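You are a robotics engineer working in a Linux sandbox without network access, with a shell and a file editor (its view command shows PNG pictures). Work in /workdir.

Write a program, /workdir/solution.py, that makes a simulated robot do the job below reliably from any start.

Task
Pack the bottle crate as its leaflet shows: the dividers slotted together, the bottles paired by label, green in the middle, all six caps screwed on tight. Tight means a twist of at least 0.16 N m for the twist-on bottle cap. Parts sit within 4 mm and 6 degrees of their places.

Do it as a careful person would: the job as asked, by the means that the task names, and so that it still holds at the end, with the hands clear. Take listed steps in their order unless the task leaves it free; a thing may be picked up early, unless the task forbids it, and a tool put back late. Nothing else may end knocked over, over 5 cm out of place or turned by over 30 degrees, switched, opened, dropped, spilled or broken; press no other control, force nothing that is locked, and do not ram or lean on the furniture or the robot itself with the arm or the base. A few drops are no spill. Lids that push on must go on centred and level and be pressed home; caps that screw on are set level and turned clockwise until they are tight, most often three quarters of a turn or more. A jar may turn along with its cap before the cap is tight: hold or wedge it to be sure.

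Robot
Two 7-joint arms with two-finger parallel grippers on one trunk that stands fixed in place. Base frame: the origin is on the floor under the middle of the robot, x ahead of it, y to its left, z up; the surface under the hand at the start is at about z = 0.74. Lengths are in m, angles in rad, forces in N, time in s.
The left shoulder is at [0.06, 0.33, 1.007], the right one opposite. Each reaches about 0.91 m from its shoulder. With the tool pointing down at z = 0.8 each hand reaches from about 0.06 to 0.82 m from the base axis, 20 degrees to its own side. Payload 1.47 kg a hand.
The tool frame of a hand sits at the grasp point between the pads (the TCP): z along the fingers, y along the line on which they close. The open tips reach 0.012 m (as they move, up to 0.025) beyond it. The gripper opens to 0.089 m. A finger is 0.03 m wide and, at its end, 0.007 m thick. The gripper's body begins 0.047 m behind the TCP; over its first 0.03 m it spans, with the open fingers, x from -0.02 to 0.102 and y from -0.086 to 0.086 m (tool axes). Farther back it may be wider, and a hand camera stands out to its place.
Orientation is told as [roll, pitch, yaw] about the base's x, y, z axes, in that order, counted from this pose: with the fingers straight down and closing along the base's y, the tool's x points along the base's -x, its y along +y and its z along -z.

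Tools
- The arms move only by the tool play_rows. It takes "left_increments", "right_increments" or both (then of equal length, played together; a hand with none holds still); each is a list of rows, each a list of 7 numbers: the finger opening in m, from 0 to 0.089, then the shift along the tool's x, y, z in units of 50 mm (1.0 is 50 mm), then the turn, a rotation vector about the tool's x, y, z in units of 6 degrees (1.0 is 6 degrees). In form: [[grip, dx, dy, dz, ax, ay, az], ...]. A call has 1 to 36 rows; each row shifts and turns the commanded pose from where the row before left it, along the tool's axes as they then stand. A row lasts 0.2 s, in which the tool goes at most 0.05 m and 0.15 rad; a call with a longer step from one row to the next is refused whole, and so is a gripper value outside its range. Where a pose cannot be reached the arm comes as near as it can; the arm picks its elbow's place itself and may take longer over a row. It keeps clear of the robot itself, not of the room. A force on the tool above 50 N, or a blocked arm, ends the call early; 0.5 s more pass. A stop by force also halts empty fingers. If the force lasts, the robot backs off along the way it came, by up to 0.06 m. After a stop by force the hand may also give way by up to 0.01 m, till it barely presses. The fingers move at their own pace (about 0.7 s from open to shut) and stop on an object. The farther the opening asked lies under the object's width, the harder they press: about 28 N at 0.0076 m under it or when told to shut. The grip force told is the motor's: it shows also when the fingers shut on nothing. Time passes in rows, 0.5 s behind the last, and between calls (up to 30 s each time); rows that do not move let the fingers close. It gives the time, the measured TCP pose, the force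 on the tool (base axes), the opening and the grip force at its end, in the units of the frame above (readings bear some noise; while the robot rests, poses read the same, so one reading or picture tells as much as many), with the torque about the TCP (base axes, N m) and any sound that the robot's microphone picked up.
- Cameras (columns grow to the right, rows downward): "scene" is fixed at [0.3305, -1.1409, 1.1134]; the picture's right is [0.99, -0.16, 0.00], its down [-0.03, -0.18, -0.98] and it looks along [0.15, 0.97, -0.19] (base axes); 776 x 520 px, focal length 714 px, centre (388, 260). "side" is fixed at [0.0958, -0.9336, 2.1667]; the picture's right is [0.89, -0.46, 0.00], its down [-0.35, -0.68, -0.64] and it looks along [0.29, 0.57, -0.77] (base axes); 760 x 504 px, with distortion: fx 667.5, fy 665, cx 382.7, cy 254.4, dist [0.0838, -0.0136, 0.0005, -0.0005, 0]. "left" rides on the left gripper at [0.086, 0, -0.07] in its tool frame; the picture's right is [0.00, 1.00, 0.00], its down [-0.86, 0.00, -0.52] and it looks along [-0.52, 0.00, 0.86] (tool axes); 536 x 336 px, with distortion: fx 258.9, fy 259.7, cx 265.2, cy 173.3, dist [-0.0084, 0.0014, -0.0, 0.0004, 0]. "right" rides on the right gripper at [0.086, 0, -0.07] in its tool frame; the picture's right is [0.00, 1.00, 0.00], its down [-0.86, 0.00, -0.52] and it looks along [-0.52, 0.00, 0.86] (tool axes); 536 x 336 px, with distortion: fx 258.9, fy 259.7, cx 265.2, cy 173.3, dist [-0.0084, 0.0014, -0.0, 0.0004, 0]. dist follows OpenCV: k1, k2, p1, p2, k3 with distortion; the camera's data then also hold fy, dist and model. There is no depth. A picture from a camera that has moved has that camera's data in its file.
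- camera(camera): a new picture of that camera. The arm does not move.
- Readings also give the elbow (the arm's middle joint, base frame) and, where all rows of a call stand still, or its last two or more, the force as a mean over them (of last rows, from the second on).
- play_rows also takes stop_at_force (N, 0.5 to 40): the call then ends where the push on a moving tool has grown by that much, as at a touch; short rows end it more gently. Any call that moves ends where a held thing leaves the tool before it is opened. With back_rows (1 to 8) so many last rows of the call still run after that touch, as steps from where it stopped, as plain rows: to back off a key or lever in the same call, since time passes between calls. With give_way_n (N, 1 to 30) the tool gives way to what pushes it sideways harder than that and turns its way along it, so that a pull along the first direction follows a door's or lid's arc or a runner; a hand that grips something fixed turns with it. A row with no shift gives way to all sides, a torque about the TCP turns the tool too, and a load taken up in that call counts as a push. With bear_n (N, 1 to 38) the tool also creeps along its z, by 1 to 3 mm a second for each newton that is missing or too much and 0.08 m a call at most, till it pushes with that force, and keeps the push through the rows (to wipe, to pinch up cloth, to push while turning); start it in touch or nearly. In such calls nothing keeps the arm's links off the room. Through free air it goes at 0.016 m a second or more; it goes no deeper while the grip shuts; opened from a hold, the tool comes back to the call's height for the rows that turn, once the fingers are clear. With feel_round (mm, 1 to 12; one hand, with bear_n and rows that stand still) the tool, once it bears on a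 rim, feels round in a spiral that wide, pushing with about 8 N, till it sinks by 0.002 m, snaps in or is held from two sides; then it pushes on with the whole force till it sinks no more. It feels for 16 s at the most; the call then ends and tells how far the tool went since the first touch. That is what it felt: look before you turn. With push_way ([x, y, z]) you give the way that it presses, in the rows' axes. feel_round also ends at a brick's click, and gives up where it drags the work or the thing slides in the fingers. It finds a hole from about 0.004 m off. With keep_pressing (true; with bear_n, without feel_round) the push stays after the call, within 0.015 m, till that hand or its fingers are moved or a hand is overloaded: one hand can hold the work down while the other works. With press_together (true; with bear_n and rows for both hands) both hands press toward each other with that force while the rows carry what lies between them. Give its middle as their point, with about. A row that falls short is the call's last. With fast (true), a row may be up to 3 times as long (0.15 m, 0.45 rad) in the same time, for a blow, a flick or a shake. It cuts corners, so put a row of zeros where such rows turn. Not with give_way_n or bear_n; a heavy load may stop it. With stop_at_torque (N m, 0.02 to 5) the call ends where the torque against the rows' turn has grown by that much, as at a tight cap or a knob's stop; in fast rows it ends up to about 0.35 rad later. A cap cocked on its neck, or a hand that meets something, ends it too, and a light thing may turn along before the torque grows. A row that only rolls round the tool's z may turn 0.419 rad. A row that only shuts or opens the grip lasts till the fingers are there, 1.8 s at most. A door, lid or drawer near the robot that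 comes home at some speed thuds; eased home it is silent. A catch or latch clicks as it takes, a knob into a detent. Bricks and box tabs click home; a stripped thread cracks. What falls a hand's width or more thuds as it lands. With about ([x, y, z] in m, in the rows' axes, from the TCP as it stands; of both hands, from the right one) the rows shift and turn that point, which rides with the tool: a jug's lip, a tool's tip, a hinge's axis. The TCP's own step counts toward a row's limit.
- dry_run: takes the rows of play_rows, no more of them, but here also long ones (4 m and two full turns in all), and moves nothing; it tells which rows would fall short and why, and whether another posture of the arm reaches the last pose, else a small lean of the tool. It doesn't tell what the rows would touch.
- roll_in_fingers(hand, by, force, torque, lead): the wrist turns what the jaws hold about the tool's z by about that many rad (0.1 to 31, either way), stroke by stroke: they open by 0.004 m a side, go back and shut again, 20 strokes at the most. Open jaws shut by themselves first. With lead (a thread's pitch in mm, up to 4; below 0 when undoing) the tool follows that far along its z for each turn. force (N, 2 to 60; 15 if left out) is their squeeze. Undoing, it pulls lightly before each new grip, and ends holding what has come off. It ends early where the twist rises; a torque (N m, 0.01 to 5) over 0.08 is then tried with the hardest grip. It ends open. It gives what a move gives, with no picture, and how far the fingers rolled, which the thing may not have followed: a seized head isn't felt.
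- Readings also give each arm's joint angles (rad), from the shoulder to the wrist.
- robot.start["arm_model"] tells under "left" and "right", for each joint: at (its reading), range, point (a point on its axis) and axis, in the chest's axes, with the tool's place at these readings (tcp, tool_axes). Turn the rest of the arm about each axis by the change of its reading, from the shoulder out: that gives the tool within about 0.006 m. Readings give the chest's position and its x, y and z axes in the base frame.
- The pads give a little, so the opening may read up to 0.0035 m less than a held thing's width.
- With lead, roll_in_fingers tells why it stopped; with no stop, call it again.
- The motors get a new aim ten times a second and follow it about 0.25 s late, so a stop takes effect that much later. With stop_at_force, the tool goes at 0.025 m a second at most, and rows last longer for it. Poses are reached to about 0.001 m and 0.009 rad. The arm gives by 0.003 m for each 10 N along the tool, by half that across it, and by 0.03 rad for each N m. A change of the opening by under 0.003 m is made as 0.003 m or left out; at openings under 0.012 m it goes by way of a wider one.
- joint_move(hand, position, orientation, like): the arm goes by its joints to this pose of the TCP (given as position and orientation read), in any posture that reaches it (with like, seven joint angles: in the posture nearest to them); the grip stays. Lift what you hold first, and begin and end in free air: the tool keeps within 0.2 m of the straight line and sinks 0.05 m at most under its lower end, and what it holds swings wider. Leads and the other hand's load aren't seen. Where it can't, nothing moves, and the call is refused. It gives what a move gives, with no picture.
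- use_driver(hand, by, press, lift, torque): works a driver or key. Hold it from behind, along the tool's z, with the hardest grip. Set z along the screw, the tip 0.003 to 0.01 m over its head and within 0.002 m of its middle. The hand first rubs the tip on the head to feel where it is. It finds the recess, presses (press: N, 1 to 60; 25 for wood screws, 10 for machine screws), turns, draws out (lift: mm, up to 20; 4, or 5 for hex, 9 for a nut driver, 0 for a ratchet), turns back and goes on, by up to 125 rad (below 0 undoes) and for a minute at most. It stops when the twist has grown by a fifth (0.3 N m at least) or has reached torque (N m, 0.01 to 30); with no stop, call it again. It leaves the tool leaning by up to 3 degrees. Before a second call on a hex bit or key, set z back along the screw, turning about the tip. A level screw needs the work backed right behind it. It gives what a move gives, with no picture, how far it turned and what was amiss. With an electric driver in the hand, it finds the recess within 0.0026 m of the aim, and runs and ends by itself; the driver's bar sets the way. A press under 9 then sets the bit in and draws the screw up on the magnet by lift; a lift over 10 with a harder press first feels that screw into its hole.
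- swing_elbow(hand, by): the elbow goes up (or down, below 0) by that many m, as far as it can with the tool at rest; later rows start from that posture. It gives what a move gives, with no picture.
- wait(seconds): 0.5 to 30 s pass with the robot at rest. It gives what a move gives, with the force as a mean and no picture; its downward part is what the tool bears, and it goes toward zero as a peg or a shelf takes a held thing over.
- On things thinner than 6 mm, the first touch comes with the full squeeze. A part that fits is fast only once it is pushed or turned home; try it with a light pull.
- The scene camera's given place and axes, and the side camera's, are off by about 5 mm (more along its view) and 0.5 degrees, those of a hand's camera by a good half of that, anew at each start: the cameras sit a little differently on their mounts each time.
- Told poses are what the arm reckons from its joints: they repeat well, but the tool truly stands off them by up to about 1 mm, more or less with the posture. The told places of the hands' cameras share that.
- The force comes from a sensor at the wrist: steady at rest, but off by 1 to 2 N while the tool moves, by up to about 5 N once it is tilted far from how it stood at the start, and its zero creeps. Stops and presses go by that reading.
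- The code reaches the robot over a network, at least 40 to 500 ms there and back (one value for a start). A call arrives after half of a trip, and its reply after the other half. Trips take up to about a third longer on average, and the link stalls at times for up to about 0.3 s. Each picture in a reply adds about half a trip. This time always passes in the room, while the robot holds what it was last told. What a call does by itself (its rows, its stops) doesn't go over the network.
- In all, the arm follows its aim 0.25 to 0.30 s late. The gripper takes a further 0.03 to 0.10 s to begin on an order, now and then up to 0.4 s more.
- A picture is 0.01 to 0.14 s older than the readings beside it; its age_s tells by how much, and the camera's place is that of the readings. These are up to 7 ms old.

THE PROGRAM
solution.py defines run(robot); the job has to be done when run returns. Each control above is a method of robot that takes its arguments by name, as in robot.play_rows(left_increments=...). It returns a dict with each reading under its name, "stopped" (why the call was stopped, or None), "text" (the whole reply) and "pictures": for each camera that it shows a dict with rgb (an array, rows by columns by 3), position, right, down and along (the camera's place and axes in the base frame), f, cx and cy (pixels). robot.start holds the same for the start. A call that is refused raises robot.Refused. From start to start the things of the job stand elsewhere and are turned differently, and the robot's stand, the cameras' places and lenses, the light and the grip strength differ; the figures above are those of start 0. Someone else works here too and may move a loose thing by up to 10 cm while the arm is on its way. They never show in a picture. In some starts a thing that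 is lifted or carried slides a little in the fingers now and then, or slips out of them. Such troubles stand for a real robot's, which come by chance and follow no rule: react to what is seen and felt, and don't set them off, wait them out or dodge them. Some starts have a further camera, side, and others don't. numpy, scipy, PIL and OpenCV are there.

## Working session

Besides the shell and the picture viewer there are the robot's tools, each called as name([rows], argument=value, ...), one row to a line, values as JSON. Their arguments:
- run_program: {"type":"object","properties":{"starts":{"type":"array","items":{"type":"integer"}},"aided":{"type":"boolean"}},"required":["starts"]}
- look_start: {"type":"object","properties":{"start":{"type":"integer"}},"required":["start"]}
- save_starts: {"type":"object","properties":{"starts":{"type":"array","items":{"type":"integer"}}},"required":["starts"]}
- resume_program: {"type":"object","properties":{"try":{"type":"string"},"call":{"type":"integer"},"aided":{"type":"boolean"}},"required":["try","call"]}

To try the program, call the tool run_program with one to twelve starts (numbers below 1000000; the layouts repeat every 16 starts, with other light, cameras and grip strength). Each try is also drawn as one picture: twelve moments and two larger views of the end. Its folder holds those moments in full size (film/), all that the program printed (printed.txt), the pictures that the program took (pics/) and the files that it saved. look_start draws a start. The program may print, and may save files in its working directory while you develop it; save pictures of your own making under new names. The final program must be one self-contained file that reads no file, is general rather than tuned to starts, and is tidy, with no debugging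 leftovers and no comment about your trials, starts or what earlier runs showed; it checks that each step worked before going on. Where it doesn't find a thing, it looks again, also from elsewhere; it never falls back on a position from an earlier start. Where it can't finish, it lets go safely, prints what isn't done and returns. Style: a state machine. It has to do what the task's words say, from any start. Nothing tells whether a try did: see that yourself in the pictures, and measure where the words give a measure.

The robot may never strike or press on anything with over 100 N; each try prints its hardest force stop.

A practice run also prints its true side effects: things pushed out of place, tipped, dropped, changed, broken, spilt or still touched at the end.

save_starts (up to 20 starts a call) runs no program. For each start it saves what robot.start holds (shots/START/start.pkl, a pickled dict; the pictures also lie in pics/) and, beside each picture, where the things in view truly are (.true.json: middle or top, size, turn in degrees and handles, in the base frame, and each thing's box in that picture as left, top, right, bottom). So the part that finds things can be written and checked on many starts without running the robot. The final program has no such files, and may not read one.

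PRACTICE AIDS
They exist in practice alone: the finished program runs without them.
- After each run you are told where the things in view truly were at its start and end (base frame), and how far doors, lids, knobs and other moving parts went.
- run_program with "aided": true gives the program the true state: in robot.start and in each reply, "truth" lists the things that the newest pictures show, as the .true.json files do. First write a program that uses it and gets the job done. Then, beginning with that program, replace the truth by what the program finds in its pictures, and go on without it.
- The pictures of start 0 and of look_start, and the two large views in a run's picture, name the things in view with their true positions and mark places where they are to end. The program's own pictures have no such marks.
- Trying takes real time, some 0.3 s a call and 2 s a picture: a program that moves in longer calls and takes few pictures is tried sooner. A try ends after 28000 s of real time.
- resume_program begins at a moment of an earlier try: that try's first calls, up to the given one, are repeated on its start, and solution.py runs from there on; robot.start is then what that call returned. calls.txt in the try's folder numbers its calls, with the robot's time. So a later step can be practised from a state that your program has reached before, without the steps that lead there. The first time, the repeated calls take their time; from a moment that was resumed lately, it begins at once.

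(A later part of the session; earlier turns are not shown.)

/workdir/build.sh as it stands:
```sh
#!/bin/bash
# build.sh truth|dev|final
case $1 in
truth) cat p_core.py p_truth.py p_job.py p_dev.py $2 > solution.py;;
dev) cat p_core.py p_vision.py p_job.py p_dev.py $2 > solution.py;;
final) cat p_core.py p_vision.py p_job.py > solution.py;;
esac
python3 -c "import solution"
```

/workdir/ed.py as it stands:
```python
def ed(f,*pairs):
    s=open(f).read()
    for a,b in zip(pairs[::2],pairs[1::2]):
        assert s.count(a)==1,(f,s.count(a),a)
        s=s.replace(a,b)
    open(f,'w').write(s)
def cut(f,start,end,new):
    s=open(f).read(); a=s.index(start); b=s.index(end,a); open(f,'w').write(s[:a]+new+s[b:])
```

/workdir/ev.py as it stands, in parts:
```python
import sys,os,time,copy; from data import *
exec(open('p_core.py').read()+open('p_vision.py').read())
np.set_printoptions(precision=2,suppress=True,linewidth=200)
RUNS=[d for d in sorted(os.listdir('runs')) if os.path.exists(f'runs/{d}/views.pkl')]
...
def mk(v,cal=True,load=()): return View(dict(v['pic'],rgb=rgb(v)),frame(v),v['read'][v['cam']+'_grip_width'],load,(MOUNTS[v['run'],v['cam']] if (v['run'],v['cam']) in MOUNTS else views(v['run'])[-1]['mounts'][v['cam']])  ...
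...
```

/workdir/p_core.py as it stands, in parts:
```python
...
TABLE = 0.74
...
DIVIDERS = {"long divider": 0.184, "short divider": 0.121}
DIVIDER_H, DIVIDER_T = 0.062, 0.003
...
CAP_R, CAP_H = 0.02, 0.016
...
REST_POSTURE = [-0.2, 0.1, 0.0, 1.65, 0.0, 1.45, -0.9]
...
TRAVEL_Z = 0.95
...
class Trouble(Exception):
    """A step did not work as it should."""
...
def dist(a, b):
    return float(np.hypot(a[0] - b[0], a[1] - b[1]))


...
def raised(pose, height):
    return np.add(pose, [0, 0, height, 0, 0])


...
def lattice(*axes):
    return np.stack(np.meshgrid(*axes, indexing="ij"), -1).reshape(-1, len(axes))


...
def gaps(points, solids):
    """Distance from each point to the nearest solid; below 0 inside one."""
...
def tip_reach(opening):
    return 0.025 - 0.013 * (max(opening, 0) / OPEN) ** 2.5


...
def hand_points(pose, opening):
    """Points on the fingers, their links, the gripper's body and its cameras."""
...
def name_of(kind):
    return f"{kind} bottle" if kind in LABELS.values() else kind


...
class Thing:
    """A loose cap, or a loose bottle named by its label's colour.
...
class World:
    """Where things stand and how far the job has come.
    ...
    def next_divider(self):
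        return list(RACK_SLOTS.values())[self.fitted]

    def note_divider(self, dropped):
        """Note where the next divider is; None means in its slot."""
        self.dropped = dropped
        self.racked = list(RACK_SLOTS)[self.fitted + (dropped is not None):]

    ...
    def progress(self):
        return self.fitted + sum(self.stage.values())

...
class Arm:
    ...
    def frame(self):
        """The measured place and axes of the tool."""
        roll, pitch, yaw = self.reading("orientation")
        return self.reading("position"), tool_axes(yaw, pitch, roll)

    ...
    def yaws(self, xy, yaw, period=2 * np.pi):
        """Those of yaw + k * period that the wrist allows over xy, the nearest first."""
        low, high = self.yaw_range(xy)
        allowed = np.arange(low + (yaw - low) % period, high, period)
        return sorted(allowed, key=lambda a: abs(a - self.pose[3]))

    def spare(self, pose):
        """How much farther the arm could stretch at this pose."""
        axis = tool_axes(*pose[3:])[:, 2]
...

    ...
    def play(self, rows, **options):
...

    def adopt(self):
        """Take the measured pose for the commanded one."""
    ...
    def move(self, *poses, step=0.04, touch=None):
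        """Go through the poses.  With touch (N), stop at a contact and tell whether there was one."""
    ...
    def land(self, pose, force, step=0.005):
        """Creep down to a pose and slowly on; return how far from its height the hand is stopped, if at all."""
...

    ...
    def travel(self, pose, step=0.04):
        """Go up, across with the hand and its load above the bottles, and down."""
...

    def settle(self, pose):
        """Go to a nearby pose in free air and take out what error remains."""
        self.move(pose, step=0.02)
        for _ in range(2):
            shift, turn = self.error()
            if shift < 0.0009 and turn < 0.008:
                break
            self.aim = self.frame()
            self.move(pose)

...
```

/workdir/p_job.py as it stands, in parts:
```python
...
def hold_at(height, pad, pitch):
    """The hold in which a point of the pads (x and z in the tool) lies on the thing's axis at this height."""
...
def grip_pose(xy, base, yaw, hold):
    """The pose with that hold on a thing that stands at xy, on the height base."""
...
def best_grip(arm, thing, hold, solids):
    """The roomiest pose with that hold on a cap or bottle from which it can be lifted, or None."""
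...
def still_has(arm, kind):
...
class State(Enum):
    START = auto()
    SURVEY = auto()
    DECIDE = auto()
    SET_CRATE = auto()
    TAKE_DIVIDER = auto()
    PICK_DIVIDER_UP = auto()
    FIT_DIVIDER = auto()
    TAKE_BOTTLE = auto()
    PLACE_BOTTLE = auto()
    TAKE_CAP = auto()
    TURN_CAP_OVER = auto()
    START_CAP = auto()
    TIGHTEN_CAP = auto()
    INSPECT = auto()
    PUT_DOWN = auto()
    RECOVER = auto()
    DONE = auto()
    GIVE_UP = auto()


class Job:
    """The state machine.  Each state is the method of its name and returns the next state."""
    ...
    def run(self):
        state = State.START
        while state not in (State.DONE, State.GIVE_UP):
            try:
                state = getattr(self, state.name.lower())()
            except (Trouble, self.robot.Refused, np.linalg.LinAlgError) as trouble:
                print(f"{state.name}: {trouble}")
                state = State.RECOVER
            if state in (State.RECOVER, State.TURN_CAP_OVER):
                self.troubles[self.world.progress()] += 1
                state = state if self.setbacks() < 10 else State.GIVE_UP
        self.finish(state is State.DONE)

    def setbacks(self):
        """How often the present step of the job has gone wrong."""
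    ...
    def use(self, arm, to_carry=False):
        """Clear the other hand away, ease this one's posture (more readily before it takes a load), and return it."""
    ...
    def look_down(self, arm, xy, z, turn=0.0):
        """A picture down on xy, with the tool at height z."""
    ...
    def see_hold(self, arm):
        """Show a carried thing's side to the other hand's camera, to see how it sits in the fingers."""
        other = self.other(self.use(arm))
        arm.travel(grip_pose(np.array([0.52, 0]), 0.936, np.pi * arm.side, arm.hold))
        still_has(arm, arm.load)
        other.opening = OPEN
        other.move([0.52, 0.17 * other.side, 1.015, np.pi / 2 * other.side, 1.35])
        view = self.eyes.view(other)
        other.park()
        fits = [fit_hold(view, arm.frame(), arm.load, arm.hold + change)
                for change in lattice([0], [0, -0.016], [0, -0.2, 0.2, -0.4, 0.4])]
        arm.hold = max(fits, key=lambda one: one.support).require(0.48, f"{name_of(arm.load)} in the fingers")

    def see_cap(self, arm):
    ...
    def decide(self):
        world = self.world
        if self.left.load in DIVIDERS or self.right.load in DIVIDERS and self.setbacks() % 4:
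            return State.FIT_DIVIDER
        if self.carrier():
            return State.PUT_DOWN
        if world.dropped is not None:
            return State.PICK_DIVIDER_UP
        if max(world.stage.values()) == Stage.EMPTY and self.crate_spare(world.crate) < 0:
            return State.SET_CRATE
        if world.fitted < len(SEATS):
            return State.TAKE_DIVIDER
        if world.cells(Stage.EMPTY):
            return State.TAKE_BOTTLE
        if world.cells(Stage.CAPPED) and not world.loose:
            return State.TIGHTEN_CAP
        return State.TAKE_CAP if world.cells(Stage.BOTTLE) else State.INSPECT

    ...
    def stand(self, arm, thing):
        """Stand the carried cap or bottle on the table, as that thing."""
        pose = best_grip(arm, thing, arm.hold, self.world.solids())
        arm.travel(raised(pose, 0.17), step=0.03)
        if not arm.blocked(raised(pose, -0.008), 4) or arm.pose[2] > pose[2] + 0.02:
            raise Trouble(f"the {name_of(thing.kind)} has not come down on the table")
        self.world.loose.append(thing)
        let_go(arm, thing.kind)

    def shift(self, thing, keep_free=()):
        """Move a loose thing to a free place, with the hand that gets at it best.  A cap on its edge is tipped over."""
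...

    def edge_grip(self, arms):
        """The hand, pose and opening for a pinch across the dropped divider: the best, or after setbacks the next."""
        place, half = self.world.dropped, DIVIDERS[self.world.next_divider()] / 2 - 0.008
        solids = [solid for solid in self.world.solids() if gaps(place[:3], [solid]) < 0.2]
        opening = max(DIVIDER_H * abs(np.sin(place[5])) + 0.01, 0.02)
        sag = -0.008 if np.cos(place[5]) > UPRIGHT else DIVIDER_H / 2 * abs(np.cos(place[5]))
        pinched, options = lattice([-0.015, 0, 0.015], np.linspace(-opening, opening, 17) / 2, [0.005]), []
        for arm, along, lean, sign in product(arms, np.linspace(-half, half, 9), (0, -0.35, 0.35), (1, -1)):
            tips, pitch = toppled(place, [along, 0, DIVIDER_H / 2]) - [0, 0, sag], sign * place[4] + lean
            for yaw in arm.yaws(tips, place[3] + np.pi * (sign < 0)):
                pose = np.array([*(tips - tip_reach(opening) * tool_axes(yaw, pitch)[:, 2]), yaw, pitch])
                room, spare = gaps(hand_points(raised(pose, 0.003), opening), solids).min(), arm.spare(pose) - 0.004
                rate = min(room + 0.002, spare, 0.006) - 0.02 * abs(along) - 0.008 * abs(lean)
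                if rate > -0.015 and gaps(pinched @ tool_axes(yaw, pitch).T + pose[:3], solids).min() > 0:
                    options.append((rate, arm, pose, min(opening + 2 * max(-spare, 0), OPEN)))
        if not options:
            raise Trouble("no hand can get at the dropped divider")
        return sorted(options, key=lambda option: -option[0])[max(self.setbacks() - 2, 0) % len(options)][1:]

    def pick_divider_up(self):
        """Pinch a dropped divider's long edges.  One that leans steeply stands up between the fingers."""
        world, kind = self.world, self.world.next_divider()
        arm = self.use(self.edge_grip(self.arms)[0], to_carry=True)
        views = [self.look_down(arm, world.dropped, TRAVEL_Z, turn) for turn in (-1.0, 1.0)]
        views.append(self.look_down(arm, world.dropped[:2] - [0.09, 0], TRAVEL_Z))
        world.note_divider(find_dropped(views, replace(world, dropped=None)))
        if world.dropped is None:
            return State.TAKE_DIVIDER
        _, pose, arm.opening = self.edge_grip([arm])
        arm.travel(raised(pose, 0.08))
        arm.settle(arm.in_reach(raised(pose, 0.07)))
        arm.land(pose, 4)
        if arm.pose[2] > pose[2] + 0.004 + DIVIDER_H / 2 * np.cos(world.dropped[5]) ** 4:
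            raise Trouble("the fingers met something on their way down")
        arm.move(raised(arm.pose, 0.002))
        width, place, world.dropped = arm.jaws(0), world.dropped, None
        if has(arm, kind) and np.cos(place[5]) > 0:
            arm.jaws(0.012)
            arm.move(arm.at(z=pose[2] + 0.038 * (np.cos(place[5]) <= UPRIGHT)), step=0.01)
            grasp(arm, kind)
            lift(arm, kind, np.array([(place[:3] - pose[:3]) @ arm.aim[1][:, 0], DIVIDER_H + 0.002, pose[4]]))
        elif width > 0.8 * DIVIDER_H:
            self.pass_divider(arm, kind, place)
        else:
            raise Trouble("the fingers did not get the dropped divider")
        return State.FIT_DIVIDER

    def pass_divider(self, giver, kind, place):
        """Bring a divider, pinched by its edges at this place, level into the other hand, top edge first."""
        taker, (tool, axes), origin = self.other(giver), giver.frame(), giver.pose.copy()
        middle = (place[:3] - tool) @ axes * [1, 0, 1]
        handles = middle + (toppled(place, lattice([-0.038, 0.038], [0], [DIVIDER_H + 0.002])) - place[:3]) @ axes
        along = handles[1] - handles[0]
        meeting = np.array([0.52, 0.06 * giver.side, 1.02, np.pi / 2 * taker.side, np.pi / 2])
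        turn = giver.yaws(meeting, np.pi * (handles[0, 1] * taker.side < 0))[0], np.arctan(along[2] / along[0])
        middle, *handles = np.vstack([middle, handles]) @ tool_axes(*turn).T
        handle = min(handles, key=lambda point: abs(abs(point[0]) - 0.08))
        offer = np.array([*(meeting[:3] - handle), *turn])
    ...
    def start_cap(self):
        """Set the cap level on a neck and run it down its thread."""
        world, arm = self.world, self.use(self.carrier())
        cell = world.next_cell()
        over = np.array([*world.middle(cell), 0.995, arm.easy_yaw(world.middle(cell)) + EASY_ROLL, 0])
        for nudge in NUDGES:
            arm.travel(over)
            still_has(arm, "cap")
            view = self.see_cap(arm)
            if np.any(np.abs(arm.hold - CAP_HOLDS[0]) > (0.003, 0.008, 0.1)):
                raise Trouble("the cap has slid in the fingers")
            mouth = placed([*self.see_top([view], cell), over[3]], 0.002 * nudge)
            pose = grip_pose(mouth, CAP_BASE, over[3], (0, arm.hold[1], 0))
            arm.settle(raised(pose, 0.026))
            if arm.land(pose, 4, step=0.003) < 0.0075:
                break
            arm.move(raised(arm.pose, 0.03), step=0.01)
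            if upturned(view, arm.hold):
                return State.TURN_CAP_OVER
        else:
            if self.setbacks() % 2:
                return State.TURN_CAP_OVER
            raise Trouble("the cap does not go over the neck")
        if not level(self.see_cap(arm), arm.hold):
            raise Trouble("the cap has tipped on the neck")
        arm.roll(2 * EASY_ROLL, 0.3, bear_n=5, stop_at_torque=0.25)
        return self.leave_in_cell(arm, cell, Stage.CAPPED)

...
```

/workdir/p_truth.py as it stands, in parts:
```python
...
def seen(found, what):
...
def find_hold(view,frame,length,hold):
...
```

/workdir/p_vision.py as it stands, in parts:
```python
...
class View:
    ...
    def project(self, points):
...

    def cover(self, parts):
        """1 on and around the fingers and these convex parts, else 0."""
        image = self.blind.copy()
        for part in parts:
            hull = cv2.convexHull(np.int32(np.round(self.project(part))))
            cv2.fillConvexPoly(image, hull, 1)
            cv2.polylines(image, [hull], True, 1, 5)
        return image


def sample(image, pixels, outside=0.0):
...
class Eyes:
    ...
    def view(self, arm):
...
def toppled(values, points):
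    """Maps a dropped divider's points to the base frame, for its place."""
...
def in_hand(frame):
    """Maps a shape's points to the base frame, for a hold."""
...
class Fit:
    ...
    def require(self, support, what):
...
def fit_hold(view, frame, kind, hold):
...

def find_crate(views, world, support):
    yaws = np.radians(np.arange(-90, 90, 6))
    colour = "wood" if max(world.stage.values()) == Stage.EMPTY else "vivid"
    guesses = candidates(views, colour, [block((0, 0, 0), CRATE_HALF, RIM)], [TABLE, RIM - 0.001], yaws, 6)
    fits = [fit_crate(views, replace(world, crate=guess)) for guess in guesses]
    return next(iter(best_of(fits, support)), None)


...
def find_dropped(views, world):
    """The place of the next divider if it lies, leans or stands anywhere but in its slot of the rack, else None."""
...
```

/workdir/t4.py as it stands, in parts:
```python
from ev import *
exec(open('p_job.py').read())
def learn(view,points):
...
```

```bash
cd /workdir; export OMP_NUM_THREADS=1; cat ed.py; cat > e1.py <<'E'
from ed import *
ed('p_vision.py','''    def cover(self, parts):
''','''    def narrow(self, colour, points):
        """Narrow a colour down to the very shade that the picture shows at these points."""
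        shade = np.median(sample(self.rgb, self.project(points)[None])[0], 0)
        self.masks[colour] = np.clip(2 - np.linalg.norm(np.log((self.rgb + 8) / (shade + 8)), axis=2) / 0.25, 0, 1)

    def cover(self, parts):
''','''def find_crate(views, world, support):
''','''def find_hold(view, frame, kind, hold):
    """How a carried thing sits in the fingers.  A divider is told from wood behind it by its own shade."""
    guesses = hold + lattice([0], [0, -0.016], [0, -0.2, 0.2, -0.4, 0.4])
    fits = [fit_hold(view, frame, kind, guess) for guess in guesses]
    if kind in DIVIDERS and max(one.support for one in fits) < 0.6:
        view.narrow("wood", in_hand(frame)(hold, lattice(np.linspace(-0.04, 0.04, 9), [0], [0.015, 0.025, 0.035])))
        fits += [fit_hold(view, frame, kind, guess) for guess in guesses]
    return max(fits, key=lambda one: one.support)


def find_crate(views, world, support):
''')
ed('p_job.py','''        fits = [fit_hold(view, arm.frame(), arm.load, arm.hold + change)
                for change in lattice([0], [0, -0.016], [0, -0.2, 0.2, -0.4, 0.4])]
        arm.hold = max(fits, key=lambda one: one.support).require(0.48, f"{name_of(arm.load)} in the fingers")
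''','''        arm.hold = find_hold(view, arm.frame(), arm.load, arm.hold).require(0.48, f"{name_of(arm.load)} in the fingers")
''','''    PICK_DIVIDER_UP = auto()
''','''    EXAMINE_DIVIDER = auto()
    SLIDE_DIVIDER = auto()
    PICK_DIVIDER_UP = auto()
''','''(State.RECOVER, State.TURN_CAP_OVER)''','''(State.RECOVER, State.SLIDE_DIVIDER, State.TURN_CAP_OVER)''',
'''        if world.dropped is not None:
            return State.PICK_DIVIDER_UP
''','''        if world.dropped is not None:
            return State.EXAMINE_DIVIDER
''','''    def edge_grip(self, arms):
        """The hand, pose and opening for a pinch across the dropped divider: the best, or after setbacks the next."""
''','''    def pinches(self):
        """The rate, hand, pose and opening of each pinch across the dropped divider, the best first."""
''','''product(arms, np.linspace(-half''','''product(self.arms, np.linspace(-half''')
cut('p_job.py','''        if not options:
            raise Trouble("no hand can get at the dropped divider")''','''        arm.travel(raised(pose, 0.08))
        arm.settle(arm.in_reach''','''        return sorted(options, key=lambda option: -option[0])

    def examine_divider(self):
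        """Look closely at a dropped divider.  One that lies cramped, or defies the pinch, is slid first."""
        world, place = self.world, self.world.dropped
        arm = self.use(min(self.arms, key=lambda a: dist(a.shoulder, place)))
        views = [self.look_down(arm, place, TRAVEL_Z, turn) for turn in (-1.0, 1.0)]
        views.append(self.look_down(arm, place[:2] - [0.09, 0], TRAVEL_Z))
        world.note_divider(find_dropped(views, replace(world, dropped=None)))
        if world.dropped is None:
            return State.TAKE_DIVIDER
        pinches, steep = self.pinches(), abs(np.cos(world.dropped[5])) > 0.7
        if not pinches or self.setbacks() % 2 and not steep and (pinches[0][0] < -0.003 or self.setbacks() > 2):
            return State.SLIDE_DIVIDER
        return State.PICK_DIVIDER_UP

    def way_out(self, arm, pose):
        """The shift that gives the dropped divider most room, when shut fingers draw it from this pose; or None."""
        world, place, solids = self.world, self.world.dropped, self.world.solids()
        face = lattice(np.linspace(-0.5, 0.5, 9) * DIVIDERS[world.next_divider()], [0], np.linspace(0, DIVIDER_H, 4))
        moving = np.vstack([toppled(place, face), hand_points(pose, 0)]) + [0, 0, 0.005]
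        needed = np.vstack([toppled([*place[:2], 0, place[3], 0, np.pi / 2], face),
                            hand_points([*place[:2], TABLE + 0.02, place[3], 0], DIVIDER_H + 0.01)])
        least = min(gaps(moving, solids).min(), 0) - 0.002
        shifts = lattice(*[np.arange(-0.12, 0.121, 0.015)] * 2, [0])
        shifts = shifts[[cv2.pointPolygonTest(world.extent, tuple(place[:2] + shift[:2]), True) > -0.02
                         and arm.spare(pose + [*shift, 0, 0]) > 0.01 for shift in shifts]]
        ways = np.linspace(0, shifts, 9)[..., None, :]
        shifts = shifts[gaps(moving + ways, solids).min((0, 2)) > least]
        merits = np.minimum(gaps(needed + shifts[:, None], solids).min(1), 0.02) - 0.05 * np.hypot(*shifts.T[:2])
        return shifts[merits.argmax()] if len(shifts) and dist(shifts[merits.argmax()], (0, 0)) > 0.01 else None

    def slide_divider(self):
        """Press on the dropped divider with shut fingers, and draw it to where there is room to pinch it."""
        world, solids, presses = self.world, self.world.solids(), []
        spots = lattice([0, -0.35, 0.35], [0], [0.5, 0.2, 0.8]) * [DIVIDERS[world.next_divider()], 0, DIVIDER_H]
        for arm, spot, pitch in product(self.arms, toppled(world.dropped, spots), (0, 0.35)):
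            for yaw in arm.yaws(spot, world.dropped[3], np.pi / 2):
                pose = grip_pose(spot, spot[2], yaw, hold_at(0.016 * np.sin(pitch), (0, tip_reach(0)), pitch))
                rate = min(arm.rate(raised(pose, 0.012), 0, solids), 1.004)
                presses.append((rate - 0.2 * dist(spot, world.dropped) - 0.02 * pitch, arm, pose))
        for rate, arm, pose in sorted(presses, key=lambda press: -press[0])[:6]:
            if rate > 0 and (shift := self.way_out(arm, pose)) is not None:
                break
        else:
            return State.PICK_DIVIDER_UP
        self.use(arm).opening = 0.002
        arm.travel(raised(pose, 0.05))
        arm.land(pose, 3)
        arm.play([[*(shift @ arm.aim[1] / 0.05 / 24), 0, 0, 0]] * 24, bear_n=4)
        arm.adopt()
        arm.move(raised(arm.pose, 0.03), step=0.01)
        world.dropped[:3] += shift
        return State.EXAMINE_DIVIDER

    def pick_divider_up(self):
        """Pinch a dropped divider's long edges.  One that leans steeply stands up between the fingers."""
        world, kind, pinches = self.world, self.world.next_divider(), self.pinches()
        if not pinches:
            raise Trouble("no hand can get at the dropped divider")
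        _, arm, pose, opening = pinches[max(self.setbacks() - 2, 0) % len(pinches)]
        self.use(arm, to_carry=True).opening = opening
''')
ed('p_core.py','''    def settle(self, pose):
''','''    def carry(self, pose, solids):
        """Take a cap to a pose, no higher above the table than the things on the way ask for."""
        count = int(max(dist(self.pose, pose) / 0.03, abs(pose[3] - self.pose[3]) / 0.12)) + 2
        way = np.linspace(self.pose, pose, count)
        heights = np.arange(max(self.pose[2], TABLE + self.hold[1] + CAP_H + 0.02), TRAVEL_Z, 0.02)
        lowest = [next((z for z in heights if gaps(hand_points([x, y, z, *turn], 2 * CAP_R), solids).min() > 0.018),
                       max(TRAVEL_Z, self.pose[2])) for x, y, _, *turn in way]
        way[:, 2] = np.maximum.accumulate(lowest + lowest[-1:])[1:]
        self.move(*way, pose)

    def settle(self, pose):
''')
E
python e1.py; sed -n '/def pick_divider_up/,/arm.land/p' p_job.py
```

```text
def ed(f,*pairs):
    s=open(f).read()
    for a,b in zip(pairs[::2],pairs[1::2]):
        assert s.count(a)==1,(f,s.count(a),a)
        s=s.replace(a,b)
    open(f,'w').write(s)
def cut(f,start,end,new):
    s=open(f).read(); a=s.index(start); b=s.index(end,a); open(f,'w').write(s[:a]+new+s[b:])
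    def pick_divider_up(self):
        """Pinch a dropped divider's long edges.  One that leans steeply stands up between the fingers."""
        world, kind, pinches = self.world, self.world.next_divider(), self.pinches()
        if not pinches:
            raise Trouble("no hand can get at the dropped divider")
        _, arm, pose, opening = pinches[max(self.setbacks() - 2, 0) % len(pinches)]
        self.use(arm, to_carry=True).opening = opening
        arm.travel(raised(pose, 0.08))
        arm.settle(arm.in_reach(raised(pose, 0.07)))
        arm.land(pose, 4)
```

```bash
cd /workdir; export OMP_NUM_THREADS=1; cat > e2.py <<'E'
from ed import *
ed('p_core.py','''Take a cap to a pose, no higher above the table than''','''Take a cap to a pose or above it, no higher over the table than''','self.move(*way, pose)','self.move(*way, np.maximum(way[-1], pose))')
ed('p_job.py','''        pose = best_grip(arm, thing, arm.hold, self.world.solids())
        arm.travel(raised(pose, 0.17), step=0.03)
''','''        pose = best_grip(arm, thing, arm.hold, self.world.solids())
        if thing.kind == "cap":
            arm.carry(pose, self.world.solids())
        else:
            arm.travel(raised(pose, 0.17), step=0.03)
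''','''            arm.travel(over)
            still_has(arm, "cap")''','''            arm.carry(over, world.solids())
            still_has(arm, "cap")''')
E
python e2.py; cat > t5.py <<'E'
from ev import *
exec(open('p_job.py').read())
class R:
    Refused=KeyError
    start={'chest position':[0,0,1.007],**{h+k:v for h in('left','right') for k,v in(('_position',[.5,0,1.]),('_orientation',[0,0,0]),('_joint angles',REST_POSTURE))}}
class Stop(Exception): pass
def trial(name,w):
    j=Job(R); j.world=w; j.troubles[w.progress()]=1
    for a in j.arms: a.pose=a.rest.copy()
    t=time.time(); p=j.pinches(); out=[]
    wo=j.way_out
    def way_out(arm,pose):
        s=wo(arm,pose); out.append((arm.name,np.round(pose,3).tolist(),None if s is None else np.round(s[:2],3).tolist()))
        if s is not None: w.dropped=w.dropped+np.r_[s,0,0,0]; raise Stop
        return s
    j.way_out=way_out; d=w.dropped.copy()
    try: j.slide_divider()
    except Stop: pass
    q=j.pinches()
    print(name,np.round(d,2).tolist(),'pinch',p and round(p[0][0],4),'->',q and round(q[0][0],4),len(out),out[-1:], '%.1fs'%(time.time()-t))
ext=lambda w:cv2.convexHull(np.float32([s[:2] for s in w.solids()]))[:,0]
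w=World(fitted=2,racked=[],crate=np.array([.521,.077,.01]),rack=np.array([.68,-.23,.49]),dropped=np.array([0.567,-0.037,0.74,2.947,-0.011,1.605]))
w.loose=[Thing('cap',np.array(x)) for x in [(.36,-.012),(.369,-.083),(.392,-.159),(.52,-.198),(.359,-.291),(.502,-.322)]]+[Thing('red',np.array(x)) for x in [(.455,.42),(.666,.167),(.365,.135),(.63,.27)]]; w.extent=ext(w)
trial('4014',w)
for run in RUNS:
    if run[:3]!='028': continue
    V=views(run); seen=set(); e=ext(world(next(v for v in V if v['world']['loose'])))
    for i,v in enumerate(V):
        if 'pick_divider_up' in v['chain'] and v['world']['fitted'] not in seen:
            seen.add(v['world']['fitted']); w=world(v); w.extent=e; w.dropped=find_dropped([mk(x) for x in V[i:i+3]],w)
            if w.dropped is not None: trial(f"{run[9:]}/{w.fitted}",w)
E
python t5.py
```

```text
4014 [0.57, -0.04, 0.74, 2.95, -0.01, 1.6] pinch 0.0008 -> 0.006 1 [('left', [0.567, -0.037, 0.765, 1.376, 0.0], [0.0, -0.06])] 1.1s
0/0 [0.64, -0.09, 0.76, 1.08, 0.08, 1.29] pinch 0.0015 -> 0.0043 1 [('right', [0.638, -0.088, 0.782, -2.064, 0.0], [-0.015, -0.03])] 1.1s
0/1 [0.67, -0.2, 0.78, 4.86, -0.0, 0.41] pinch -0.0025 -> 0.006 1 [('right', [0.674, -0.201, 0.809, -2.99, 0.0], [-0.015, 0.12])] 0.8s
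1/0 [0.7, -0.25, 0.78, 1.49, 0.0, 3.07] pinch 0.0047 -> 0.006 1 [('right', [0.711, -0.182, 0.786, -1.655, 0.0], [0.0, 0.105])] 0.9s
1/2 [0.62, -0.21, 0.76, 2.06, 0.16, 1.28] pinch 0.0057 -> 0.006 1 [('right', [0.615, -0.21, 0.785, -4.225, 0.0], [0.09, 0.09])] 1.2s
12/0 [0.64, -0.12, 0.77, 2.01, 0.16, 0.13] pinch 0.006 -> 0.006 1 [('right', [0.637, -0.12, 0.799, -2.703, 0.0], [0.075, -0.03])] 1.3s
12/1 [0.71, -0.29, 0.77, 5.11, 0.24, 1.61] pinch -0.0001 -> 0.006 1 [('right', [0.71, -0.285, 0.79, -2.74, 0.0], [-0.03, 0.09])] 0.9s
13/0 [0.67, -0.31, 0.79, 4.57, 0.0, 0.84] pinch 0.0043 -> 0.006 1 [('right', [0.669, -0.306, 0.814, -1.709, 0.0], [-0.12, 0.06])] 1.0s
4/0 [0.61, -0.16, 0.75, 2.33, -0.0, 1.86] pinch 0.0024 -> 0.006 1 [('right', [0.606, -0.157, 0.776, -2.387, 0.0], [0.06, -0.015])] 1.2s
4/1 [0.52, -0.17, 0.75, 5.02, 0.01, 1.91] pinch 0.0052 -> 0.0057 1 [('left', [0.518, -0.17, 0.777, 1.874, 0.0], [-0.015, 0.015])] 0.9s
4/2 [0.52, -0.31, 0.75, 4.79, 0.09, 1.57] pinch 0.006 -> 0.0057 1 [('right', [0.516, -0.311, 0.78, -3.068, 0.0], [-0.03, -0.03])] 1.1s
6/1 [0.57, -0.19, 0.75, 1.13, 0.0, 1.42] pinch -0.0018 -> 0.006 1 [('right', [0.57, -0.194, 0.772, -3.582, 0.0], [-0.045, -0.12])] 1.4s
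7/0 [0.49, -0.19, 0.75, 0.34, -0.09, 1.68] pinch 0.006 -> 0.006 6 [('right', [0.488, -0.189, 0.778, -4.377, 0.0], None)] 3.1s
8/0 [0.72, -0.2, 0.78, 4.97, -0.0, 0.07] pinch 0.0047 -> 0.006 1 [('right', [0.706, -0.139, 0.79, -2.887, 0.0], [-0.015, 0.105])] 0.9s
9/0 [0.74, -0.17, 0.75, 1.28, 0.0, 2.0] pinch 0.0043 -> 0.0043 1 [('right', [0.744, -0.172, 0.78, -1.866, 0.0], [-0.015, 0.015])] 0.6s
9/1 [0.57, -0.09, 0.76, 4.75, 0.01, 1.11] pinch 0.005 -> 0.001 1 [('left', [0.574, -0.088, 0.781, 1.611, 0.0], [0.0, -0.06])] 1.0s
```

```bash
cd /workdir; export OMP_NUM_THREADS=1; cat > e3.py <<'E'
from ed import *
ed('p_job.py','pinches[0][0] < -0.003','pinches[0][0] < 0.004')
cut('p_job.py','''        shifts = lattice(*[np.arange(-0.12''','''    def slide_divider''','''        steps = np.arange(-8, 9) * 0.015
        shifts = lattice(steps[steps <= max(world.crate[0] + 0.05 - place[0], 0)], steps, [0])
        shifts = shifts[[cv2.pointPolygonTest(world.extent, tuple(place[:2] + shift[:2]), True) > -0.02
                         and arm.spare(pose + [*shift, 0, 0]) > 0.01 for shift in shifts]]
        shifts = shifts[gaps(moving + np.linspace(0, shifts, 9)[..., None, :], solids).min((0, 2)) > least]
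        merits = np.minimum(gaps(needed + shifts[:, None], solids).min(1), 0.02) - 0.05 * np.hypot(*shifts.T[:2])
        return shifts[merits.argmax()] if len(shifts) and shifts[merits.argmax()].any() else None

''')
E
python e3.py; python t5.py | cut -c1-130 | head -4; ./build.sh dev
```

```text
4014 [0.57, -0.04, 0.74, 2.95, -0.01, 1.6] pinch 0.0008 -> 0.006 1 [('left', [0.567, -0.037, 0.765, 1.376, 0.0], [0.0, -0.06])] 0.
0/0 [0.64, -0.09, 0.76, 1.08, 0.08, 1.29] pinch 0.0015 -> 0.0043 1 [('right', [0.638, -0.088, 0.782, -2.064, 0.0], [-0.015, -0.03]
0/1 [0.67, -0.2, 0.78, 4.86, -0.0, 0.41] pinch -0.0025 -> 0.006 1 [('right', [0.674, -0.201, 0.809, -2.99, 0.0], [-0.015, 0.12])] 
1/0 [0.7, -0.25, 0.78, 1.49, 0.0, 3.07] pinch 0.0047 -> 0.006 1 [('right', [0.711, -0.182, 0.786, -1.655, 0.0], [0.0, 0.105])] 0.8
```

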